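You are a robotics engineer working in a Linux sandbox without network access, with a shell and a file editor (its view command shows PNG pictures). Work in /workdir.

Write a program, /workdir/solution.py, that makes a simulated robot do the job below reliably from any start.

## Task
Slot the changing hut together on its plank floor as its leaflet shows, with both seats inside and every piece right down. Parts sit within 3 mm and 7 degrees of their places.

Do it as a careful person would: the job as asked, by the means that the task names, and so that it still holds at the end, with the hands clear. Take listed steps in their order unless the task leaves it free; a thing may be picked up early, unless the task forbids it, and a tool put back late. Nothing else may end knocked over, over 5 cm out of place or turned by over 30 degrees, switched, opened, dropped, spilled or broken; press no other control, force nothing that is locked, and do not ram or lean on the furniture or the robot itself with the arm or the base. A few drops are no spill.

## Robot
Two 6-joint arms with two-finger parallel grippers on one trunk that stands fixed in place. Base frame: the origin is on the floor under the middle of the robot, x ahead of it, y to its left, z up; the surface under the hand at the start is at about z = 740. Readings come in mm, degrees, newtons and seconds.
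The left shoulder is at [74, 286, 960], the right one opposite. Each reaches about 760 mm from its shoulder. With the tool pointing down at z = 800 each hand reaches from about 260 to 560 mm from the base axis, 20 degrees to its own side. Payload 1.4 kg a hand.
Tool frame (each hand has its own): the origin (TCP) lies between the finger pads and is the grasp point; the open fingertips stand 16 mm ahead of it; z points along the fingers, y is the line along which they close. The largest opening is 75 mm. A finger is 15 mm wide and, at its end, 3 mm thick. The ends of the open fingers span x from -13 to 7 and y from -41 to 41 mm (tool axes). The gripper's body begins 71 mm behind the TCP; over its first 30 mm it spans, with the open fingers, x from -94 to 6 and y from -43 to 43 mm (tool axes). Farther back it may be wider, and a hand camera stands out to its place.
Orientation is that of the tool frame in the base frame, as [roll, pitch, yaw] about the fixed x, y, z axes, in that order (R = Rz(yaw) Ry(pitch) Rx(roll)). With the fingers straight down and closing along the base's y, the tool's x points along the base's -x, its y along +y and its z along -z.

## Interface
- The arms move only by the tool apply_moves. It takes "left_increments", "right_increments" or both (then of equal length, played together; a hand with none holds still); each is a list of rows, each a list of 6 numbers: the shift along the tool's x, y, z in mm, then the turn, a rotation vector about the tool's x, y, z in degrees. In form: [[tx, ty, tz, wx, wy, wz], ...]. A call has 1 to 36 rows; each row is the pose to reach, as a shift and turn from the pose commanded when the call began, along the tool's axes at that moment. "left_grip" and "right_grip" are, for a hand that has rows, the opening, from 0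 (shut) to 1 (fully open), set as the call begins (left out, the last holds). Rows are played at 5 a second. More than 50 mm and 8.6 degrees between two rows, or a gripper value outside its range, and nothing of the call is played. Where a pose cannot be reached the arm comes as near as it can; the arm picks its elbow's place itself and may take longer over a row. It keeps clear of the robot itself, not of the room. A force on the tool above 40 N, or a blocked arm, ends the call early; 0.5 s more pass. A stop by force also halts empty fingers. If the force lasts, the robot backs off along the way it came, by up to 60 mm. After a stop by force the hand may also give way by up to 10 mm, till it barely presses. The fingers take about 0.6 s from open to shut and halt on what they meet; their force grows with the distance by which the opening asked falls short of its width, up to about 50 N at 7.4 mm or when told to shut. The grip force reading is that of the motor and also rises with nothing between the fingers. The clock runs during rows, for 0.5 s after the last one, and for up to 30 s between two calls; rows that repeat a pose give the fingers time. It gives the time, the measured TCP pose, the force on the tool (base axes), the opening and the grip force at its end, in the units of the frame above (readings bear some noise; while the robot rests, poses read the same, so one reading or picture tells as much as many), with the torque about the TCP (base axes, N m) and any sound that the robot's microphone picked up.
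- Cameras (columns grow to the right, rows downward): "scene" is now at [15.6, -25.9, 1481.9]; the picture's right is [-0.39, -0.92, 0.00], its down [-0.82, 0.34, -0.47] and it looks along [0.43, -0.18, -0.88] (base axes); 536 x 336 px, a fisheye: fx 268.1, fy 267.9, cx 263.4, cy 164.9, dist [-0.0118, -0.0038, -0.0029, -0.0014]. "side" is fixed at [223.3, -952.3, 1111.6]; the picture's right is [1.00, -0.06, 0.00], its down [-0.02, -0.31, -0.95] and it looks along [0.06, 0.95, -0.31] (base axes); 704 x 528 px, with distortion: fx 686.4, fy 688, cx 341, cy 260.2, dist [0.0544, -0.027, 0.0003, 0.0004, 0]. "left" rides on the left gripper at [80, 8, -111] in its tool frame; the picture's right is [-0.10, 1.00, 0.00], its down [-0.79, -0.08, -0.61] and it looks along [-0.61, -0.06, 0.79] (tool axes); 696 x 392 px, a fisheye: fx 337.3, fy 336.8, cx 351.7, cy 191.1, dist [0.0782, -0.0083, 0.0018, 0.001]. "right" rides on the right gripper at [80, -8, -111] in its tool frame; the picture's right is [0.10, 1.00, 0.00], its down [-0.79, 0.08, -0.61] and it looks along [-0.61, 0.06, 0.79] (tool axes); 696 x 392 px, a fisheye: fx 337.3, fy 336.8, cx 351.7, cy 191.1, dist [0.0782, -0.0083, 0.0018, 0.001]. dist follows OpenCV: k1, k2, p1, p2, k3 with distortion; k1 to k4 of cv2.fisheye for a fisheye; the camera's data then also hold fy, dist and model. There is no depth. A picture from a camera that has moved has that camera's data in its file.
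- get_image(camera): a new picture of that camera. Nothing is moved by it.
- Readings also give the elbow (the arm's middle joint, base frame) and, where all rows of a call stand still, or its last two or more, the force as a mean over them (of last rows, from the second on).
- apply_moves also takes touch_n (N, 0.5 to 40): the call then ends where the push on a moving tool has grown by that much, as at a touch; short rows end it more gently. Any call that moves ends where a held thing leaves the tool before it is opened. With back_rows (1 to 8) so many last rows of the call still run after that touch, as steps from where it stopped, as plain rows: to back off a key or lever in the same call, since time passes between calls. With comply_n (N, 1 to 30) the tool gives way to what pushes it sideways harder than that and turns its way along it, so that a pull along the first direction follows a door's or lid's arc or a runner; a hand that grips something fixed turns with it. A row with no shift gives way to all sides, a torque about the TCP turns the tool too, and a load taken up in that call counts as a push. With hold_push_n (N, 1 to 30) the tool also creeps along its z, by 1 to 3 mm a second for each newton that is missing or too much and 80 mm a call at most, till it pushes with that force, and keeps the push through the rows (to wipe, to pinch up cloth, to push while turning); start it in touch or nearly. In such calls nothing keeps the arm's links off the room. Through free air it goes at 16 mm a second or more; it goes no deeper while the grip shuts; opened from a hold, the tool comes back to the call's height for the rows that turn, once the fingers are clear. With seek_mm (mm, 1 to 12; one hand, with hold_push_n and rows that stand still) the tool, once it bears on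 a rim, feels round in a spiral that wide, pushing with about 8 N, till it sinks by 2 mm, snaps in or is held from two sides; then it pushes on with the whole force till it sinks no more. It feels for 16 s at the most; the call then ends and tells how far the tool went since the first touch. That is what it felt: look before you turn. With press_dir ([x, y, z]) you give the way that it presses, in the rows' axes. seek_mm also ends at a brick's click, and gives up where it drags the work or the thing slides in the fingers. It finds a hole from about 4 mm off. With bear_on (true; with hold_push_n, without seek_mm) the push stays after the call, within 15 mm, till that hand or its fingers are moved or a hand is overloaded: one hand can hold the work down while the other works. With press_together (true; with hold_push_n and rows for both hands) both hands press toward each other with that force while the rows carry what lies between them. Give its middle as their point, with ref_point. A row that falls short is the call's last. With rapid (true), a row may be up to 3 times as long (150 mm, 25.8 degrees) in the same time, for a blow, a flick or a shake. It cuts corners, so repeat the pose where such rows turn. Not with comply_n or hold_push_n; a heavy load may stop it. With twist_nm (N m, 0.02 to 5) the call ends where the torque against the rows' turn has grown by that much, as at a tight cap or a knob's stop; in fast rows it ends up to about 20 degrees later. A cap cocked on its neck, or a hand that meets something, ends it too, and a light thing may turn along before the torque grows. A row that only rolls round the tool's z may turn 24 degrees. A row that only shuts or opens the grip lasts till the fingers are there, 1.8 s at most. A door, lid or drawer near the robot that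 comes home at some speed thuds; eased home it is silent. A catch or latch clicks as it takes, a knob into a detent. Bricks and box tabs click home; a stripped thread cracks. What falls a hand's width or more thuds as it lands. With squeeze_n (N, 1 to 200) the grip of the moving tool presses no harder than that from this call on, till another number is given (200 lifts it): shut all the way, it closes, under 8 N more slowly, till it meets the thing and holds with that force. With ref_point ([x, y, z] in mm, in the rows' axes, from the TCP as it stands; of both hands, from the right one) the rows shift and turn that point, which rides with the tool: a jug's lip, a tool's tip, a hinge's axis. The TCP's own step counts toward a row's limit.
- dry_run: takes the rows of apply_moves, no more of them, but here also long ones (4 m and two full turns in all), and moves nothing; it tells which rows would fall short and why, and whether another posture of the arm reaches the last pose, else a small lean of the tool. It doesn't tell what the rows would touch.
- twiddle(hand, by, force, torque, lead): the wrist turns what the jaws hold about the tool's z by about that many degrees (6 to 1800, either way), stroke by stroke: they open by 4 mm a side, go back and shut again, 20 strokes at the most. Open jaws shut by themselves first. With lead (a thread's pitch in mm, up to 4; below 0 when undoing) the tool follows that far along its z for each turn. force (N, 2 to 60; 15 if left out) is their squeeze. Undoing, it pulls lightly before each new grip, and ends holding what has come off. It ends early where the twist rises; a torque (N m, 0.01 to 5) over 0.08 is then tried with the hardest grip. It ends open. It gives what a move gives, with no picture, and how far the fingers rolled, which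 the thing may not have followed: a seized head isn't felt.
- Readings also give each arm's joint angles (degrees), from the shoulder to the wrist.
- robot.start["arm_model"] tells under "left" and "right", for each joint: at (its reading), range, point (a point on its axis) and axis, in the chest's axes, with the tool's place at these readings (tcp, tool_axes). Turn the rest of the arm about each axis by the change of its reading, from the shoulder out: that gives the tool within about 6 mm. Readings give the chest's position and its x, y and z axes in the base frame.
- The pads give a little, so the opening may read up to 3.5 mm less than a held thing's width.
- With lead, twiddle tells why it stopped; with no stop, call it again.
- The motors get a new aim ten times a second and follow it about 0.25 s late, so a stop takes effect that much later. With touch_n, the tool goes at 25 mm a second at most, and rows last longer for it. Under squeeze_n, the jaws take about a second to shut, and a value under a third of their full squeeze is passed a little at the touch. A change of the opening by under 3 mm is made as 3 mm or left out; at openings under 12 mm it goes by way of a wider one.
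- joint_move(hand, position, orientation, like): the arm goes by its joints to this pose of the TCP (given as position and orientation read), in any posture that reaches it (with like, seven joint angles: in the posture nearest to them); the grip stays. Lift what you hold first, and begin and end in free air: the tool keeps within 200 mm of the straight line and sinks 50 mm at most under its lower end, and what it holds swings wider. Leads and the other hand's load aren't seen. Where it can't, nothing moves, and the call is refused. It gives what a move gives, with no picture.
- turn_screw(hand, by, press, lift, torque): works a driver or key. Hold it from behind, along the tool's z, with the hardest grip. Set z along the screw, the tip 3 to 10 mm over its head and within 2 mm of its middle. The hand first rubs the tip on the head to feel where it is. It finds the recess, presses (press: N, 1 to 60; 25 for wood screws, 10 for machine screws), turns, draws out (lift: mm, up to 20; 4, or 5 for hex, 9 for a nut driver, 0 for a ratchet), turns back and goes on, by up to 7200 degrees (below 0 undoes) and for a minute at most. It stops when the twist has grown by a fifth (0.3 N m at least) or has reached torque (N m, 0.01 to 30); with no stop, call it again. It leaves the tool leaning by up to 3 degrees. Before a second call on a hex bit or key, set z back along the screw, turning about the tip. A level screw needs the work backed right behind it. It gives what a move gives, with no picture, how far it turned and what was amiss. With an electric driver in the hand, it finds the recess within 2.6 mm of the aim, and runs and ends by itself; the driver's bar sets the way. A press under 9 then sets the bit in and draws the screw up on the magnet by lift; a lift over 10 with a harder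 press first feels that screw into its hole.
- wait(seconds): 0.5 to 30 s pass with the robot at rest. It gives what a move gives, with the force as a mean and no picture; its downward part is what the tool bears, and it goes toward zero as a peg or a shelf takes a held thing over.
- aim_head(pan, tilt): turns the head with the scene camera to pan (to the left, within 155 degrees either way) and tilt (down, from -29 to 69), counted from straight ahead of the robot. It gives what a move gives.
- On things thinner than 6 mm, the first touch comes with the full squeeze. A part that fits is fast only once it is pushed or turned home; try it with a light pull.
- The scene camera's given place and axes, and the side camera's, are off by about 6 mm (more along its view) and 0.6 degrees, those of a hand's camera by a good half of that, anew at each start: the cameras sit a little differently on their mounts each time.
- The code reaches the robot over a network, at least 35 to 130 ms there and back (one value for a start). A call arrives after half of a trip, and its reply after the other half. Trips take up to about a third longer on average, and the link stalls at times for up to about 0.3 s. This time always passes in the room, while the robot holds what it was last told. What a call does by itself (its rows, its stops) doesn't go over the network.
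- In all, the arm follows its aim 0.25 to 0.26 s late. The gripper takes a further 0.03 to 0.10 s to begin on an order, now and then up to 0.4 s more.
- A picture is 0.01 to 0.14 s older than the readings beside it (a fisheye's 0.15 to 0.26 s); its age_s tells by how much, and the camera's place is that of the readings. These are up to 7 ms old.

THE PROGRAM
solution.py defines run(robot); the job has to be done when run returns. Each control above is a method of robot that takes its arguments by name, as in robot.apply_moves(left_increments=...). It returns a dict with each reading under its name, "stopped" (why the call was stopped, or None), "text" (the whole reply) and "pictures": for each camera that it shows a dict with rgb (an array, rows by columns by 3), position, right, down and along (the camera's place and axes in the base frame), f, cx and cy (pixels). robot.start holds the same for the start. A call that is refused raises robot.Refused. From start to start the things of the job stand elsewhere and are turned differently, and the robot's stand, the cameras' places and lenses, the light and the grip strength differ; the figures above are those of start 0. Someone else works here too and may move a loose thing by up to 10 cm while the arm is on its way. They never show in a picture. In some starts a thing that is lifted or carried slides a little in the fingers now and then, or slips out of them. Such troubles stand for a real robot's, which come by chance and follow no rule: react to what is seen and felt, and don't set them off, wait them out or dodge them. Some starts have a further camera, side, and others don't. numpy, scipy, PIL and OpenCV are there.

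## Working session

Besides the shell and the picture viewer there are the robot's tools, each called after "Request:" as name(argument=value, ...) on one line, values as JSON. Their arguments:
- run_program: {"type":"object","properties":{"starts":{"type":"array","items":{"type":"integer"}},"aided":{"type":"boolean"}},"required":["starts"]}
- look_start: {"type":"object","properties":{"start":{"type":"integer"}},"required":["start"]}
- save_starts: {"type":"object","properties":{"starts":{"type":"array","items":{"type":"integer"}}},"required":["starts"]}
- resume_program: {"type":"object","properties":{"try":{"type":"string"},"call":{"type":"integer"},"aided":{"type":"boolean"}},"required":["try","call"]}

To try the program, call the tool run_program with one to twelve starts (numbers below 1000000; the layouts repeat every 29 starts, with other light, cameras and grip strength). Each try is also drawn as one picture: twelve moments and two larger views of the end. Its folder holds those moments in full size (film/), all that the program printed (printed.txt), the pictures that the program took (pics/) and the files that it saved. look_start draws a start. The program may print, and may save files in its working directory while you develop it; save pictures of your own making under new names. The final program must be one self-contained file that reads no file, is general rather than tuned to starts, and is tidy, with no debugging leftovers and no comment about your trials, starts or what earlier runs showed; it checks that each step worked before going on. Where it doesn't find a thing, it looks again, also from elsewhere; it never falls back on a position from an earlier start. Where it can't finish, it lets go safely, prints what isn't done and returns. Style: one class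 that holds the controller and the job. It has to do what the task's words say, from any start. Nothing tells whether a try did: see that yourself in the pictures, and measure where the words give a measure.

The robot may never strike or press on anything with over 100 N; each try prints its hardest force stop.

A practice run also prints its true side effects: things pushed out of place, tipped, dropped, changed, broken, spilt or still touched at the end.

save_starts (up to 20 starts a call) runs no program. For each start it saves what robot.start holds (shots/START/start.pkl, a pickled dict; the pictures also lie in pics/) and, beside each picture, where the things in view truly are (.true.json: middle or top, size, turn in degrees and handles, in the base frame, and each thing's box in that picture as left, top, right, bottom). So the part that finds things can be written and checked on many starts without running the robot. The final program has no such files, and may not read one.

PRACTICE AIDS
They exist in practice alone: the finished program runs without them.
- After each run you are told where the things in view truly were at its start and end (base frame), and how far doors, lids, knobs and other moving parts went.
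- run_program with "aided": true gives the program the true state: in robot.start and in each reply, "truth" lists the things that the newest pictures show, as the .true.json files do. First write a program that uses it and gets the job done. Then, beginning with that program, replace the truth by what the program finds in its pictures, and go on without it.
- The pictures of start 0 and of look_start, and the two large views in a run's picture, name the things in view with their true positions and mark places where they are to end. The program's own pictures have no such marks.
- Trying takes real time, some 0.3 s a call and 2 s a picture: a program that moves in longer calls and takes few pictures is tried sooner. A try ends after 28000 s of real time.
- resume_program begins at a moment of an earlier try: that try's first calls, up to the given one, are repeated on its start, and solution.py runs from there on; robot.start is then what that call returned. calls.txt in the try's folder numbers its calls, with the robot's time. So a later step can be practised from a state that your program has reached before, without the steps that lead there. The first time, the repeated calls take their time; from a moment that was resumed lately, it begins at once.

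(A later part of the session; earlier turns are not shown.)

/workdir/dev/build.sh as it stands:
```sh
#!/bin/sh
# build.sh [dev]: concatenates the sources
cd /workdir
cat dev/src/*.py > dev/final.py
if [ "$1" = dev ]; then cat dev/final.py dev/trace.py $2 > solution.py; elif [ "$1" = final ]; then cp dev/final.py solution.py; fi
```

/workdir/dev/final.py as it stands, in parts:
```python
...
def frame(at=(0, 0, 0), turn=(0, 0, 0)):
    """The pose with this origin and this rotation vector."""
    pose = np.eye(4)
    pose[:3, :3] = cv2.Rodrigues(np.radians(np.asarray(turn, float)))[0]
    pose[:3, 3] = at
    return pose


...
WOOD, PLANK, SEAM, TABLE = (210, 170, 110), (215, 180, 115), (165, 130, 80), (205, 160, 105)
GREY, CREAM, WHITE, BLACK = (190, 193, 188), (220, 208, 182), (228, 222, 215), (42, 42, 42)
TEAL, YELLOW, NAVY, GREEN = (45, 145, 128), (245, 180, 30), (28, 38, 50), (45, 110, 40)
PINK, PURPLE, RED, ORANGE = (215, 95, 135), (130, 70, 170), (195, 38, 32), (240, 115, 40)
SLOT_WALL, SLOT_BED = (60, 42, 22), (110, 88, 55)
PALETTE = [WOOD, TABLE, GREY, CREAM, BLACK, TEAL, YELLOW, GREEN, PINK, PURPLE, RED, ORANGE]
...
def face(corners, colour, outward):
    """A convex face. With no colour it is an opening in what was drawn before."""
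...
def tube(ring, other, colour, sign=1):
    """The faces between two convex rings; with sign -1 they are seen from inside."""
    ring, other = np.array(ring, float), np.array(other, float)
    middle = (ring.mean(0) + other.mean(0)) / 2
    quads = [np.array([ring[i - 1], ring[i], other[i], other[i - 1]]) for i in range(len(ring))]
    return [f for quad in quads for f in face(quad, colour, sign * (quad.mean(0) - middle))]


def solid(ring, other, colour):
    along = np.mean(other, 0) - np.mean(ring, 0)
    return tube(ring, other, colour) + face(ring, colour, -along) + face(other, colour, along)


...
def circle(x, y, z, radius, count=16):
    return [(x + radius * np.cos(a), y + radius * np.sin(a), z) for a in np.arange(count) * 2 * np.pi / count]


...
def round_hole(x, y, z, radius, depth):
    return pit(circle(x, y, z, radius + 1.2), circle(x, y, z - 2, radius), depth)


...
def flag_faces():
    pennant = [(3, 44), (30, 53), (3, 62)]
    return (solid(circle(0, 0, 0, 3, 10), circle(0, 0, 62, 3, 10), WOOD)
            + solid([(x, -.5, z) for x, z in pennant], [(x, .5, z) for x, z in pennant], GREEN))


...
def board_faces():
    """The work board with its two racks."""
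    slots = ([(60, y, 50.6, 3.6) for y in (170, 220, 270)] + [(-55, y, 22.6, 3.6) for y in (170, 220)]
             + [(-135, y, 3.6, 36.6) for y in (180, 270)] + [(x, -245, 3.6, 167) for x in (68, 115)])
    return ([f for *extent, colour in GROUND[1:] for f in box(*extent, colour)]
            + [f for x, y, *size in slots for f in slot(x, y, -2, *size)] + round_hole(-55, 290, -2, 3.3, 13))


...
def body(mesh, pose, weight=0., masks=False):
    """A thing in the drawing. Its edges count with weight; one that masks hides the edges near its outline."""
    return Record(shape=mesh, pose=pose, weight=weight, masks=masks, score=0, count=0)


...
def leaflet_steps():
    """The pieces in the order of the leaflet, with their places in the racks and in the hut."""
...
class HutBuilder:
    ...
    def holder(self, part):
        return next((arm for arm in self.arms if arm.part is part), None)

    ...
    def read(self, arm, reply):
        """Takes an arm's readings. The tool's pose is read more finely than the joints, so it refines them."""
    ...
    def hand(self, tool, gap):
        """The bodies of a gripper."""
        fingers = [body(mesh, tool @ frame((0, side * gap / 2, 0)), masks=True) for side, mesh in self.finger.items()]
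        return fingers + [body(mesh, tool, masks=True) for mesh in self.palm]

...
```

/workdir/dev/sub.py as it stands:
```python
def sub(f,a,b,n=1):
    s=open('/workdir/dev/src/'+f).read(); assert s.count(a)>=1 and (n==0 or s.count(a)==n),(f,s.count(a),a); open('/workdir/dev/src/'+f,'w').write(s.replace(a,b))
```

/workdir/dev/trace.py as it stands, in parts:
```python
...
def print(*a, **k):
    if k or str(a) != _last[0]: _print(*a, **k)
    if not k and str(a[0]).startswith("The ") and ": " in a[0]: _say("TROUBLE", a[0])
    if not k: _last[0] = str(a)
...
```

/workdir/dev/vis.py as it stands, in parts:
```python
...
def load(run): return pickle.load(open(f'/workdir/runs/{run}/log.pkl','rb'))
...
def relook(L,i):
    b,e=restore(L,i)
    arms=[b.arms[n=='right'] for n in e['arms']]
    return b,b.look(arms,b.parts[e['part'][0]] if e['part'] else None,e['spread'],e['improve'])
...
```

```bash
cd /workdir; for r in runs/018_*; do echo == $r; awk '/PLAN.* roof/{p=1} /DONE roof/{print; p=0} p' $r/trace.txt | awk '/centre/{q=1} q' | grep -E "look#|DONE|TROUBLE" | sed -E 's/.*\| ([0-9.]+\/[0-9]+).*togoal/\1/' | cut -c1-110; done; cat dev/seats.py; cat dev/vis.py; cat /tmp/flagtab.py
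```

```text
== runs/018_start34
0.81/450 [-2.2  0.6 -0.3 -0.4  0.4  0.1]
[ 1880|3984] TROUBLE The roof: it does not sit right.
0.97/243 [-2.2  0.5 -0.3 -0.2 -0.4  0.3]
0.87/459 [-2.1  0.5  0.0 -0.1 -0.3 -0.0]
0.87/465 [ 1.6  0.3 -0.0  0.0 -0.3  0.3]
0.87/471 [-0.6 -0.3  0.3  0.1 -0.3 -0.1]
0.87/473 [-0.3  0.3 -0.5 -0.1 -0.4 -0.0]
[ 1934|4122] DONE roof 116 floor [ 2.5 -2.5  0.0  0.0  0.0  0.3]
== runs/018_start35
0.80/457 [-0.2 -0.2 -0.7  0.0 -0.3 -0.1]
[  946|1529] DONE roof 70 floor [ 0.6  0.7  0.0  0.0  0.0 -0.0]
0.98/233 [ 2.5 -0.5 -1.3 -0.1  0.4  0.1]
0.85/435 [ 2.1 -0.7 -1.0  0.1  0.4  0.1]
0.85/434 [ 0.5 -0.8 -0.7  0.1  0.1  0.0]
0.87/448 [ 0.4 -0.8 -1.1  0.1  0.4  0.1]
1.00/35 [-0.7  0.5 45.5 -0.4  5.8 -4.5]
[ 1174|2126] DONE roof 62 floor [ 0.4  0.4  0.0  0.0  0.0 -0.0]
== runs/018_start42
0.70/581 [-0.3  1.1 -1.5  0.3  0.3 -0.1]
0.84/495 [-0.1  0.7 -1.6 -0.0  0.3  0.1]
[ 1023|1635] DONE roof 96 floor [ 0.8  2.2  0.0  0.0  0.0 -0.0]
== runs/018_start43
0.56/580 [-5.7 -7.9  6.7 -1.6  1.0 -0.5]
0.68/525 [-1.6 -0.9  6.9 -0.9  1.1 -0.2]
0.70/532 [-1.0  0.6  6.4 -1.0  1.0 -0.4]
0.51/598 [-2.7  5.0 -1.1 -5.0  1.8  2.4]
[ 2966|6085] TROUBLE The roof: it does not sit right.
0.77/292 [-2.5  5.9 -0.5 -7.7  1.8  2.6]
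0.69/554 [-2.9  5.1  0.6 -7.8  2.1  2.5]
0.68/506 [-0.9 -5.9  7.6 -1.2  0.3  0.1]
0.69/524 [-1.3 -6.9  7.3 -1.9  0.7 -0.2]
0.70/513 [-2.5 -6.9  7.5 -1.8  0.8 -0.2]
0.69/531 [-3.4 -6.9  7.4 -2.0  1.1 -0.3]
0.70/518 [-3.6 -7.1  7.4 -2.1  1.3 -0.6]
0.70/513 [-3.5 -6.7  7.8 -1.6  1.0 -0.3]
0.72/500 [-2.9 -4.3  7.9 -1.7  0.9 -0.2]
0.75/484 [-2.0 -3.5  8.0 -1.9  1.5 -0.2]
0.79/460 [-0.6 -0.9  8.3 -1.7  1.2  0.0]
0.41/485 [-0.3 -1.6  8.9 -1.8  1.3  0.0]
[ 3078|6391] TROUBLE The roof: it does not sit right.
0.82/338 [-0.5 10.6  5.4 -7.8 -1.8  6.4]
0.91/219 [-0.7  8.3  5.2 -8.8 -0.2  3.6]
0.73/535 [-2.7  5.9  0.9 -7.8  2.2  3.5]
0.74/496 [-1.0 -7.9  8.3 -1.5  0.5 -0.0]
0.83/429 [ 1.5  0.6 20.6  0.7 -0.3  0.1]
0.73/517 [-0.6 -7.1  8.0 -1.8  0.1  0.3]
0.83/440 [ 1.4  0.1 19.4  0.6 -0.5  0.1]
0.73/504 [ 0.4 -6.4  8.0 -1.6  0.3  0.0]
0.85/430 [ 1.0 -0.8 22.5  0.4 -0.1  0.1]
0.74/503 [-0.9 -6.9  7.8 -1.9  0.2  0.1]
0.83/444 [ 1.4  0.5 20.2  0.6 -0.5  0.1]
0.74/508 [-0.6 -6.7  8.0 -1.7  0.3  0.1]
0.84/438 [ 1.4 -1.1 20.7  0.4 -0.3  0.0]
0.73/498 [-0.3 -6.1  8.0 -1.6  0.3  0.2]
[ 3256|6866] TROUBLE The roof: it does not slip in.
0.88/458 [ 1.1 -1.5 32.9  0.4  0.0 -0.1]
0.74/558 [-0.0 -7.0  8.6 -1.9  0.4  0.1]
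0.90/449 [ 0.7 -0.9 22.9  0.2 -0.2 -0.1]
0.76/536 [ 0.9 -7.4  9.1 -1.8  0.3  0.0]
0.86/456 [ 1.8 -1.3 21.7  0.5 -0.2  0.2]
0.78/523 [ 0.2 -5.7  8.5 -1.8  0.2 -0.4]
0.78/537 [-1.0 -6.6  8.5 -2.1  0.8 -0.5]
0.78/523 [-2.2 -7.0  8.7 -2.2  1.1 -0.6]
0.79/524 [-3.2 -7.3  8.9 -2.1  1.1 -0.6]
0.79/512 [-4.2 -7.4  8.9 -2.3  1.5 -0.5]
0.79/518 [-4.1 -7.7  9.5 -1.6  1.0 -0.5]
0.78/518 [-1.7 -5.7  8.5 -2.2  1.3 -0.2]
0.81/504 [-2.1 -4.2  8.6 -2.3  1.3  0.2]
0.87/467 [-1.7 -1.9  8.7 -2.4  1.3 -0.0]
0.87/469 [-1.4 -1.3  8.6 -2.4  1.4 -0.1]
0.78/552 [-1.0  3.9  2.6 -8.3  1.3  0.6]
[ 3394|7280] TROUBLE The roof: it does not sit right.
0.84/256 [-0.9  4.1  2.5 -8.2  1.1  0.7]
0.69/556 [-1.3  3.1  2.1 -7.9  1.5  0.6]
0.70/571 [-0.4 -8.5  8.8 -1.9  0.6  0.1]
0.80/483 [ 2.7 -1.2 19.5  0.5 -0.3  0.2]
0.71/578 [-0.4 -6.5  8.5 -1.7  0.2 -0.2]
0.80/493 [ 2.6  0.6 20.7  0.5 -0.5 -0.2]
0.70/577 [-0.6 -7.4  8.6 -1.8  0.4  0.0]
0.79/490 [ 3.2  0.1 20.7  0.6 -0.6 -0.0]
0.68/586 [ 0.5 -7.3  7.9 -1.8 -0.1  0.0]
0.81/487 [ 1.9 -0.3 20.1  0.3 -0.4 -0.3]
0.69/573 [ 3.8 -6.7  8.8 -1.4 -0.0  0.3]
0.81/490 [ 4.1 -2.6 18.0  0.8 -0.3  0.1]
0.73/555 [-0.2 -5.3  8.5 -1.7  0.0 -0.0]
0.71/568 [-1.4 -7.4  7.9 -2.1  0.6 -0.3]
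0.71/547 [-2.5 -8.1  8.4 -2.0  1.0 -0.5]
0.72/536 [-3.4 -8.4  8.5 -2.4  1.6 -0.6]
0.71/534 [-4.5 -8.6  8.6 -2.1  1.6 -0.6]
0.71/548 [-4.4 -8.1  8.8 -2.0  1.1 -0.6]
0.75/523 [-3.2 -3.5  8.7 -1.9  1.2 -0.2]
0.76/525 [-2.3 -3.2  8.4 -2.1  1.3 -0.2]
0.82/492 [-0.5 -0.8  8.5 -1.7  1.3 -0.1]
0.19/520 [-0.9 -1.1  8.9 -1.8  1.3 -0.2]
[ 3622|7977] TROUBLE The roof: it does not sit right.
0.85/338 [-0.4 10.6  4.4 -7.8 -0.9  6.1]
1.00/43 [-289.8   -1.4 -149.5  -17.9    0.3  165.9]
0.74/66 [-5.8 -2.5 35.0  1.0 -2.4  1.7]
0.49/43 [-0.8 -1.6  6.3 -0.4  0.3  3.0]
0.52/46 [-1.4 -1.7  9.6 -0.8  3.1  2.8]
0.63/57 [-1.9 -2.2 13.1 -3.7  1.9 -0.4]
0.59/46 [-0.7 -1.9  5.5 -0.5  2.0  2.6]
0.52/44 [ 1.4 -2.2  7.5 -0.4 -2.0  0.2]
0.46/41 [ 0.3 -2.3  6.7  0.6 -1.4  0.4]
0.52/44 [ 1.1 -2.4  8.9  0.7  1.6  0.6]
0.60/42 [ 1.5 -2.6  7.2 -0.2 -0.4  0.4]
0.59/39 [ 2.0 -3.2  6.9 -0.6 -1.8 -0.4]
0.62/34 [ 1.7 -2.9 -2.0 -0.1 -1.7 -1.5]
0.59/41 [ 0.2 -1.9 -1.2  0.6 -0.4  2.4]
0.61/49 [ 0.6 -1.5 -0.5  2.5 -1.7  0.4]
0.41/61 [ 1.9  8.9  1.0  0.5 -0.7 -0.7]
0.43/54 [ 1.9  8.9  1.0  0.5 -0.7 -0.7]
0.69/45 [-1.7 -1.5 -1.1  2.2 -1.7  1.8]
0.18/405 [   1.8    6.6  -48.0    4.0   11.6 -173.2]
0.63/92 [ 1.1 -1.0 -0.3 -1.9  1.1  2.3]
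0.87/253 [  1.4   2.1 -48.4  -2.4  -3.9 174.8]
0.09/57 [  0.1 -21.0  -0.5  -1.9   1.1   2.3]
0.29/76 [  0.1 -19.4  -0.3  -1.8   1.1   2.3]
0.31/81 [  0.1 -19.4  -0.3  -1.8   1.1   2.3]
[ 3848|8793] TROUBLE The flag: the work board or the plank floor has moved.
[ 3867|8827]   look#1219 c1453 r 0.88/502,0.90/287,R0.00/45 [-1.3 -1.9 -1.5 -0.1  0.4 -0.1]
0.60/70 [-5.9  0.6 27.7 -2.0 -5.8  0.4]
[ 3896|8864] TROUBLE The flag: the work board or the plank floor has moved.
[ 3916|8895]   look#1230 c1466 r 0.87/510,0.91/282,R0.06/49 [-0.7 -0.9 -0.4 -0.1  0.2 -0.1]
0.45/49 [-3.8  0.7 27.7 -0.0  0.1  0.1]
0.40/58 [-3.8  0.7 27.7 -0.0  0.1  0.1]
0.20/55 [-4.4  2.2 28.2 -0.0 -0.0  0.3]
0.05/38 [-4.4  2.2 28.2 -0.0 -0.0  0.3]
0.10/41 [-4.4  2.2 28.2 -0.0 -0.0  0.3]
0.16/31 [-4.4  2.2 28.2 -0.0 -0.0  0.3]
[ 4008|8983] TROUBLE The flag: the flag is not to be seen.
0.15/53 [-4.4  2.2 28.2 -0.0 -0.0  0.3]
0.16/50 [-4.4  2.2 28.2 -0.0 -0.0  0.3]
0.12/42 [-4.4  2.2 28.2 -0.0 -0.0  0.3]
0.18/33 [-4.4  2.2 28.2 -0.0 -0.0  0.3]
[ 4061|9017] TROUBLE The flag: the flag is not to be seen.
0.25/53 [-4.4  2.2 28.2 -0.0 -0.0  0.3]
0.13/52 [-4.4  2.2 28.2 -0.0 -0.0  0.3]
0.07/45 [-4.4  2.2 28.2 -0.0 -0.0  0.3]
0.20/35 [-4.4  2.2 28.2 -0.0 -0.0  0.3]
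[ 4114|9054] TROUBLE The flag: the flag is not to be seen.
0.20/54 [-4.4  2.2 28.2 -0.0 -0.0  0.3]
0.16/51 [-4.4  2.2 28.2 -0.0 -0.0  0.3]
0.05/41 [-4.4  2.2 28.2 -0.0 -0.0  0.3]
0.15/33 [-4.4  2.2 28.2 -0.0 -0.0  0.3]
[ 4166|9091] TROUBLE The flag: the flag is not to be seen.
== runs/018_start47
0.84/535 [-2.8  1.7 -1.4  0.3  0.5 -0.2]
0.84/518 [ 0.0 -1.0 -0.7  0.1  0.3 -0.1]
0.86/484 [-0.2  0.6 -1.6 -0.3  0.4  0.2]
[ 1045|1674] DONE roof 84 floor [0.5 2.9 0.0 0.0 0.0 0.1]
0.94/203 [-2.4  0.3 -1.2  0.0  0.7 -0.1]
0.80/501 [-2.0  1.1 -1.6  0.4  0.4 -0.5]
0.79/512 [-1.3  0.5 -2.3  0.5  0.3 -0.1]
0.81/501 [-0.7 -0.5 -0.4 -0.2  0.2  0.0]
0.89/470 [-0.3  1.1 -1.9 -0.1  0.3  0.0]
1.00/36 [   0.5   -0.7   45.4    8.1   -3.6 -177.1]
[ 1202|1922] DONE roof 74 floor [0.7 2.2 0.0 0.0 0.0 0.1]
== runs/018_start52
== runs/018_start55
0.76/478 [-1.1 -0.2 -0.2 -0.0  0.1 -0.1]
0.77/469 [-1.1  0.3 -0.4 -0.2  0.1 -0.1]
[  990|1647] DONE roof 70 floor [ 4.7  2.2  0.0  0.0  0.0 -0.8]
0.99/224 [-2.2  0.2 -0.3 -0.1  0.2  0.0]
0.86/447 [-2.2 -0.6  0.4 -0.2  0.2  0.1]
0.85/448 [-1.1  0.1 -0.1 -0.1  0.1 -0.0]
0.90/422 [-1.2  0.3 -0.6 -0.2  0.1 -0.0]
1.00/35 [  -0.4    0.7   47.4    7.6   -1.9 -177.3]
[ 1211|2173] DONE roof 61 floor [ 4.7  2.4  0.0  0.0  0.0 -0.8]
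== runs/018_start59
0.87/488 [ 0.9 -0.6 -2.1 -0.1 -0.4 -0.1]
[ 1014|1692] DONE roof 73 floor [ 0.5  1.4  0.0  0.0  0.0 -0.2]
0.97/258 [ 4.1 -0.2 -1.3 -0.0  0.1  0.2]
0.83/449 [ 3.6 -0.5 -1.2  0.1  0.5  0.0]
0.83/461 [ 0.6 -0.5 -0.3 -0.1  0.0  0.0]
0.85/501 [ 1.4 -0.6 -0.8  0.1  0.2  0.2]
1.00/34 [ 0.5  2.0 45.0  1.1  5.5  3.8]
[ 1159|1961] DONE roof 60 floor [ 0.5  0.6  0.0  0.0  0.0 -0.1]
== runs/018_start67
0.82/455 [-0.2  0.7 -0.5 -0.2  0.2 -0.0]
0.80/443 [-0.1  0.3 -0.8 -0.1  0.2  0.1]
[ 1085|1696] DONE roof 79 floor [ 0.7  0.2  0.0  0.0  0.0 -0.0]
== runs/018_start69
0.81/475 [-1.4  0.3 -0.6 -0.0  0.4 -0.2]
0.80/488 [-0.2 -0.1 -0.6 -0.1  0.2  0.0]
0.87/483 [-0.4  0.1 -1.2  0.2  0.1 -0.1]
[  968|1647] DONE roof 80 floor [ 0.7  1.0  0.0  0.0  0.0 -0.2]
0.98/234 [-4.5 -0.2 -1.3  0.1 -0.5  0.0]
0.83/441 [-4.4 -0.3 -0.5 -0.2 -0.1 -0.0]
0.82/445 [-1.3  0.4 -0.9 -0.1 -0.1 -0.1]
0.82/450 [-0.1 -0.0 -0.4 -0.1 -0.2  0.2]
0.86/435 [ 0.1  0.4 -1.0 -0.1 -0.2  0.1]
1.00/41 [   0.6    1.1   48.2    8.3   -1.4 -179.8]
[ 1287|2408] DONE roof 73 floor [0.2 0.1 0.0 0.0 0.0 0.0]
# seats.py [N...]: plans the seats of layouts, with true places
import sys,os,time
args=sys.argv[1:]; sys.argv=['x','0']
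exec(open('/workdir/dev/mock.py').read().split("if __name__")[0])
exec(open('/workdir/dev/final.py').read())
def world(n):
    w=Mock(n).w
    for a in w.arms: a.errors[:]=0; a.aim=a.angles=PARKED; a.gap=30; w.update(a)
    for p in w.parts: p.seen=True
    return w
def chain(w,p):
    s=''
    for k in range(4):
        t=time.time()
        try: m=w.plan(p)
        except (Trouble,W['Trouble']) as e: return s+f' NONE({time.time()-t:.0f}s)'
        final=any(m.goal is g for g in p.goals); a=m.arm
        a.gap=w.opening(a,p,m.grip,m.postures[0]); r1=w.route(a,m.postures[2]); gap=a.gap
        a.aim=a.angles=m.postures[1]; a.part=p; a.hold=inv(m.grip.pose); a.gap=m.grip.width
        r2=w.route(a,list(w.stations(a,m.goal@m.grip.pose,w.hover(p,m.goal)@m.grip.pose))[1][0]); a.part=None; a.aim=a.angles=PARKED
        f=lambda T:' '.join(_ang(T).split(']')[1].split()[:3])
        s+=f" | {a.name[0]} w{m.grip.width}/{gap:.0f} c{m.cost:.0f} {f(p.pose@m.approach)} -> {'' if final else (m.goal[:2,3].round().tolist(),round(np.degrees(np.arccos(m.goal[2,2]))))} {f(m.goal@m.grip.pose)}{'' if r1 else ' NOWAY1'}{'' if r2 else ' NOWAY2'} {time.time()-t:.0f}s"
        if final: p.pose=m.goal; p.loose=False; return s
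        lie=max(p.lies or [SAME],key=lambda l:l[2,:3]@m.goal[2,:3]); p.pose=flat(*m.goal[:2,3],w.ground(*m.goal[:2,3]),np.degrees(np.arctan2(m.goal[1,0],m.goal[0,0])))@lie if p.lies else m.goal
    return s+' LOOP'
if __name__=='__main__':
  for n in map(int,args or range(29)):
    w=world(n)
    for p in w.steps[:2]: print(n,(inv(w.base)@p.pose)[:2,3].round(),chain(w,p),flush=True)
# vis.py RUN look#[l|r][:x0,y0,x1,y1] ... : pictures of looks, re-fitted, beside the drawing
import sys,os,pickle
os.environ['OMP_NUM_THREADS']='1'
exec(open('/workdir/dev/final.py').read())
np.set_printoptions(precision=1, suppress=True, linewidth=200, floatmode="fixed")
def load(run): return pickle.load(open(f'/workdir/runs/{run}/log.pkl','rb'))
def restore(L,i):
    e=L['log'][i]; pics=iter(L['pics'][e['pic']:])
    def get_image(camera):
        d,png=next(pics); return dict(pictures={camera:dict(d,rgb=cv2.imdecode(png,1))})
    b=HutBuilder(Record(start=L['start'],get_image=get_image)); s=e['state']
    b.base=b.beam.pose=s['base']
    old=len(s['parts'])<len(b.parts)
    for p,(pose,loose,*m) in zip(b.parts[old:],s['parts']):
        p.pose,p.loose=pose,loose; p.seen=m[0] if m else pose is not None
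        if m: p.goals=m[1]
    e=dict(e,part=[i+old for i in e['part']])
    for a,d in zip(b.arms,s['arms']):
        vars(a).update(d); a.part=b.parts[d['part'][0]+old] if d['part'] else None
    return b,e
def relook(L,i):
    b,e=restore(L,i)
    arms=[b.arms[n=='right'] for n in e['arms']]
    return b,b.look(arms,b.parts[e['part'][0]] if e['part'] else None,e['spread'],e['improve'])
if __name__=='__main__':
    L=load(sys.argv[1]); rows=[]; both='-d' in sys.argv
    for a in [x for x in sys.argv[2:] if x[0]!='-']:
        a,_,crop=a.partition(':'); cam=a[-1]; i=int(a[:-1])
        if both:
            b,views=relook(L,i); v=[v for v in views if v.camera[0]==cam][0]; ims=[v.rgb,v.drawing]
        else:
            e=L['log'][i]; ims=[cv2.imdecode(L['pics'][e['pic']+[n[0] for n in e['arms']].index(cam)][1],1)]
        for im in ims:
            if crop: x0,y0,x1,y1=map(int,crop.split(',')); im=cv2.resize(im[y0:y1,x0:x1],(696,392),interpolation=cv2.INTER_CUBIC)
            im=im.copy(); cv2.putText(im,a,(4,14),0,.5,(255,255,0)); rows.append(im)
    if len(rows)%2: rows.append(rows[0]*0)
    cv2.imwrite('/tmp/v.png',np.vstack([np.hstack(rows[i:i+2]) for i in range(0,len(rows),2)])[...,::-1])
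exec(open('/workdir/dev/seats.py').read().split("if __name__=='__main__':\n  for n")[0])
for n in (0,4,7,6,8,2,25,10,20,12,14,1,3):
    w=world(n)
    for p in w.steps[:-1]: p.pose=p.goals[0]; p.loose=False
    fl=w.steps[-1]; solids=w.obstacles(fl)
    print(n, inv(w.base)[:2,3].round())
    for arm in w.arms:
      for name,pose in (('rack',fl.pose),('rack180',fl.stops[0][0]),('goal',fl.goals[0]),('goal+20',flat(30,0,114,-70)),('goal+40',flat(30,0,114,-50)),('goal-40',flat(30,0,114,-130))):
        for gy in (0,180):
          s=''
          for pitch in (0,10,20,30,40,50,60,70):
            tool=pose@hand_pose((0,0,38),gy,pitch)
            q,miss=w.solve(arm,tool)
            s+= f' {q[2]:4.0f}/{w.clearance(arm,q,20,solids):3.0f}' if norm(miss)<2 else '    -    '
          if s.replace('-','').strip(): print(f'   {arm.name[0]} {name:8s} g{gy:3d}',s)
```

```bash
cd /workdir; cat dev/sub.py; cat > /tmp/ed1.py <<'EOF'
import sys; sys.path.insert(0,'/workdir/dev')
from sub import sub
K='/workdir/dev/src/05_kit.py'; P='/workdir/dev/src/07_pieces.py'; PL='/workdir/dev/src/17_plan.py'
sub(K,'SLOT_WALL, SLOT_BED = (60, 42, 22), (110, 88, 55)','SLOT_WALL, SLOT_BED, DOWEL = (60, 42, 22), (110, 88, 55), (180, 130, 80)')
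sub(K,'''    pennant = [(3, 44), (30, 53), (3, 62)]
    return (solid(circle(0, 0, 0, 3, 10), circle(0, 0, 62, 3, 10), WOOD)
            + solid([(x, -.5, z) for x, z in pennant], [(x, .5, z) for x, z in pennant], GREEN))''',
'''    pennant = [[(x, y, z) for x, z in ((3, 44), (30, 53), (3, 62))] for y in (-.5, .5)]
    return (solid(circle(0, 0, 0, 3, 10), circle(0, 0, 62, 3, 10), DOWEL) + tube(*pennant, CREAM)
            + face(pennant[0], GREEN, (0, -1, 0)) + face(pennant[1], GREEN, (0, 1, 0)))''')
sub(K,'round_hole(-55, 290, -2, 3.3, 13))','round_hole(-55, 290, -2, 3.3, 11))')
sub(PL,'''        """The bodies of a gripper."""
        fingers = [body(mesh, tool @ frame((0, side * gap / 2, 0)), masks=True) for side, mesh in self.finger.items()]
''','''        """The bodies of a gripper. A narrow gap lies in the fingers' shadow, so it is drawn shut."""
        fingers = [body(mesh, tool @ frame((0, side * width / 2, 0)), masks=True)
                   for width in [gap] + [0] * int(gap < 8) for side, mesh in self.finger.items()]
''')
EOF
cat > /tmp/cmp.py <<'EOF'
# cmp.py FILE partname RUN... : re-fits the in-hand looks of a piece, prints the scores
import sys,os,pickle
code=sys.argv[1]; name=sys.argv[2]; runs=sys.argv[3:]
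src=open('/workdir/dev/vis.py').read().split("if __name__")[0].replace('/workdir/dev/final.py',code); exec(src)
for run in runs:
    L=load(run); s=[]
    idx=[i for i,e in enumerate(L['log']) if e['kind']=='look' and e['part'] and leaflet_steps()[e['part'][0]].name==name] if 0 else None
    names=[p.name for p in leaflet_steps()]
    idx=[i for i,e in enumerate(L['log']) if e['kind']=='look' and e['part'] and names[e['part'][0]]==name][:8]
    for i in idx:
        b,views=relook(L,i); p=b.parts[L['log'][i]['part'][0]]
        s.append(f"{i}{'h' if b.holder(p) else ''}:{p.score:.2f}/{p.count}")
    print(run,*s,flush=True)
EOF
dev/build.sh; cp dev/final.py /tmp/v5.py; python3 /tmp/ed1.py && dev/build.sh; cp dev/final.py /tmp/v6a.py
(python3 /tmp/cmp.py /tmp/v5.py flag 018_start34 018_start35 018_start42 018_start47 018_start67 > /tmp/o5.txt &  python3 /tmp/cmp.py /tmp/v6a.py flag 018_start34 018_start35 018_start42 018_start47 018_start67 > /tmp/o6.txt; wait); paste -d'\n' /tmp/o5.txt /tmp/o6.txt
```

```text
def sub(f,a,b,n=1):
    s=open('/workdir/dev/src/'+f).read(); assert s.count(a)>=1 and (n==0 or s.count(a)==n),(f,s.count(a),a); open('/workdir/dev/src/'+f,'w').write(s.replace(a,b))
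018_start34 665:0.37/41 676h:0.57/51 679h:0.49/45 681h:0.47/36 682h:0.33/21 684h:0.53/32 685h:0.39/23 687h:0.47/34
018_start34 665:0.37/41 676h:0.57/51 679h:0.49/45 681h:0.47/36 682h:0.33/21 684h:0.53/32 685h:0.39/23 687h:0.47/34
018_start35 320:0.81/42 332h:0.57/65 335h:0.34/44 336h:0.46/37 338h:0.29/35 339h:0.26/34 341h:0.32/41 342h:0.33/39
018_start35 320:0.81/42 332h:0.57/65 335h:0.34/44 336h:0.46/37 338h:0.29/35 339h:0.26/34 341h:0.32/41 342h:0.33/39
018_start42 339:0.96/47 351h:0.96/78 354h:0.74/39 356h:0.69/52 358h:0.73/48 360h:0.73/49 362h:0.64/50 364h:0.65/46
018_start42 339:0.96/47 351h:0.96/78 354h:0.74/39 356h:0.69/52 358h:0.73/48 360h:0.73/49 362h:0.64/50 364h:0.65/46
018_start47 337:0.93/45 349h:0.88/75 352h:0.90/52 354h:0.75/59 359:0.88/95 384:1.00/37
018_start47 337:0.93/45 349h:0.88/75 352h:0.90/52 354h:0.75/59 359:0.88/95 384:1.00/37
018_start67 361:0.93/42 372h:0.82/66 375h:0.74/69 379h:0.70/69 383h:0.49/41 384h:0.52/44 386h:0.38/63 387h:0.49/65
018_start67 361:0.93/42 372h:0.82/66 375h:0.74/69 379h:0.70/69 383h:0.49/41 384h:0.52/44 386h:0.38/63 387h:0.49/65Traceback (most recent call last):
  File "/tmp/ed1.py", line 4, in <module>
    sub(K,'SLOT_WALL, SLOT_BED = (60, 42, 22), (110, 88, 55)','SLOT_WALL, SLOT_BED, DOWEL = (60, 42, 22), (110, 88, 55), (180, 130, 80)')
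    ~~~^^^^^^^^^^^^^^^^^^^^^^^^^^^^^^^^^^^^^^^^^^^^^^^^^^^^^^^^^^^^^^^^^^^^^^^^^^^^^^^^^^^^^^^^^^^^^^^^^^^^^^^^^^^^^^^^^^^^^^^^^^^^^^^^^^
  File "/workdir/dev/sub.py", line 2, in sub
    s=open('/workdir/dev/src/'+f).read(); assert s.count(a)>=1 and (n==0 or s.count(a)==n),(f,s.count(a),a); open('/workdir/dev/src/'+f,'w').write(s.replace(a,b))
      ~~~~^^^^^^^^^^^^^^^^^^^^^^^
FileNotFoundError: [Errno 2] No such file or directory: '/workdir/dev/src//workdir/dev/src/05_kit.py'
```

```bash
cd /workdir; sed -i "s#/workdir/dev/src/##g" /tmp/ed1.py; python3 /tmp/ed1.py && dev/build.sh; cp dev/final.py /tmp/v6a.py
(python3 /tmp/cmp.py /tmp/v6a.py flag 018_start34 018_start35 018_start42 > /tmp/o6.txt &  python3 /tmp/cmp.py /tmp/v6a.py flag  018_start47 018_start67 > /tmp/o7.txt; wait); cat /tmp/o7.txt >> /tmp/o6.txt; paste -d'\n' /tmp/o5.txt /tmp/o6.txt
```

```text
018_start34 665:0.37/41 676h:0.57/51 679h:0.49/45 681h:0.47/36 682h:0.33/21 684h:0.53/32 685h:0.39/23 687h:0.47/34
018_start34 665:0.36/44 676h:0.77/31 679h:0.00/10 681h:0.71/17 682h:0.57/23 684h:0.78/18 685h:0.65/23 687h:0.69/16
018_start35 320:0.81/42 332h:0.57/65 335h:0.34/44 336h:0.46/37 338h:0.29/35 339h:0.26/34 341h:0.32/41 342h:0.33/39
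018_start35 320:0.79/43 332h:0.85/34 335h:0.41/17 336h:0.32/25 338h:0.43/14 339h:0.41/56 341h:0.38/16 342h:0.21/58
018_start42 339:0.96/47 351h:0.96/78 354h:0.74/39 356h:0.69/52 358h:0.73/48 360h:0.73/49 362h:0.64/50 364h:0.65/46
018_start42 339:0.96/47 351h:0.97/75 354h:0.94/33 356h:0.82/45 358h:0.80/40 360h:0.83/35 362h:0.79/34 364h:0.81/37
018_start47 337:0.93/45 349h:0.88/75 352h:0.90/52 354h:0.75/59 359:0.88/95 384:1.00/37
018_start47 337:0.96/47 349h:0.96/68 352h:0.98/43 354h:0.90/50 359:0.88/94 384:1.00/37
018_start67 361:0.93/42 372h:0.82/66 375h:0.74/69 379h:0.70/69 383h:0.49/41 384h:0.52/44 386h:0.38/63 387h:0.49/65
018_start67 361:0.98/48 372h:0.98/43 375h:0.96/47 379h:0.92/50 383h:0.76/25 384h:0.61/31 386h:0.46/52 387h:0.65/40
```

```bash
cd /workdir; python3 dev/vis.py 018_start35 335r 335l -d; grep -n "look#33[25]\|look#320\|PLAN.*flag" runs/018_start35/trace.txt | cut -c1-260
```

```text
300:[  946|1529] PLAN c367 flag left final=True cost 0.0 w6 from [-55.0 292.3  23.4] y90 p16 r0 to [ 30.5  -0.5 151.2] y-90 p16 r0 (0.1s)
304:[  957|1537]   look#320 c371 l 0.92/499,0.00/0,R0.00/0 [ 0.9  0.2 -0.5 -0.5  0.1 -0.4] | 0.86/42 moved [ 0.0 -0.1  0.0  0.2  0.4  0.3] togoal [-279.9  -85.4 -145.1   11.6   -0.3 -179.3]
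313:[  994|1578]   look#332 c384 r 0.82/249,0.88/26,R0.71/194 [-1.8  1.0  2.4  0.2  0.4  0.2] l 1.00/254,0.94/107,R0.97/215 [-0.8  2.0 -0.7 -0.1 -0.0 -0.1] | 0.60/62 inhand [ 0.3 -0.0 -3.6  0.4 -3.8  0.1] togoal [-1.3  2.2 33.2 -0.2 -4.0  0.0]
316:[ 1003|1615]   look#335 c388 r 0.83/235,0.88/26,R0.69/182 [-0.6 -0.1 -0.0 -0.0  0.1 -0.0] l 1.00/237,0.96/152,R1.00/211 [-0.5 -0.6 -0.3 -0.0 -0.0  0.1] | 0.40/45 inhand [ 0.0 -0.0  0.0  0.0  0.0  0.0] togoal [ 1.0  0.2  2.4  0.5 -0.5 -0.0]
333:[ 1040|1818] PLAN c413 flag right final=True cost 0.0 w6 from [ 29.8  -2.1 150.0] y96 p25 r-2 to [ 30.0  -1.9 150.7] y90 p23 r-0 (0.2s)
382:[ 1174|2126] PLAN c475 flag right final=True cost 0.0 w6 from [ 31.0  -2.1 148.8] y85 p26 r1 to [ 29.6  -1.9 150.8] y90 p24 r-0 (0.2s)
401:[ 1218|2243] PLAN c500 flag left final=True cost 0.3 w6 from [ 29.4  -4.0 150.7] y-86 p20 r2 to [ 30.0  -3.7 151.2] y-90 p22 r-0 (0.2s)
431:[ 1302|2477] PLAN c540 flag right final=True cost 0.3 w6 from [ 30.1  -4.1 149.3] y86 p33 r-3 to [ 31.4  -4.4 149.7] y90 p28 r-0 (0.2s)
```

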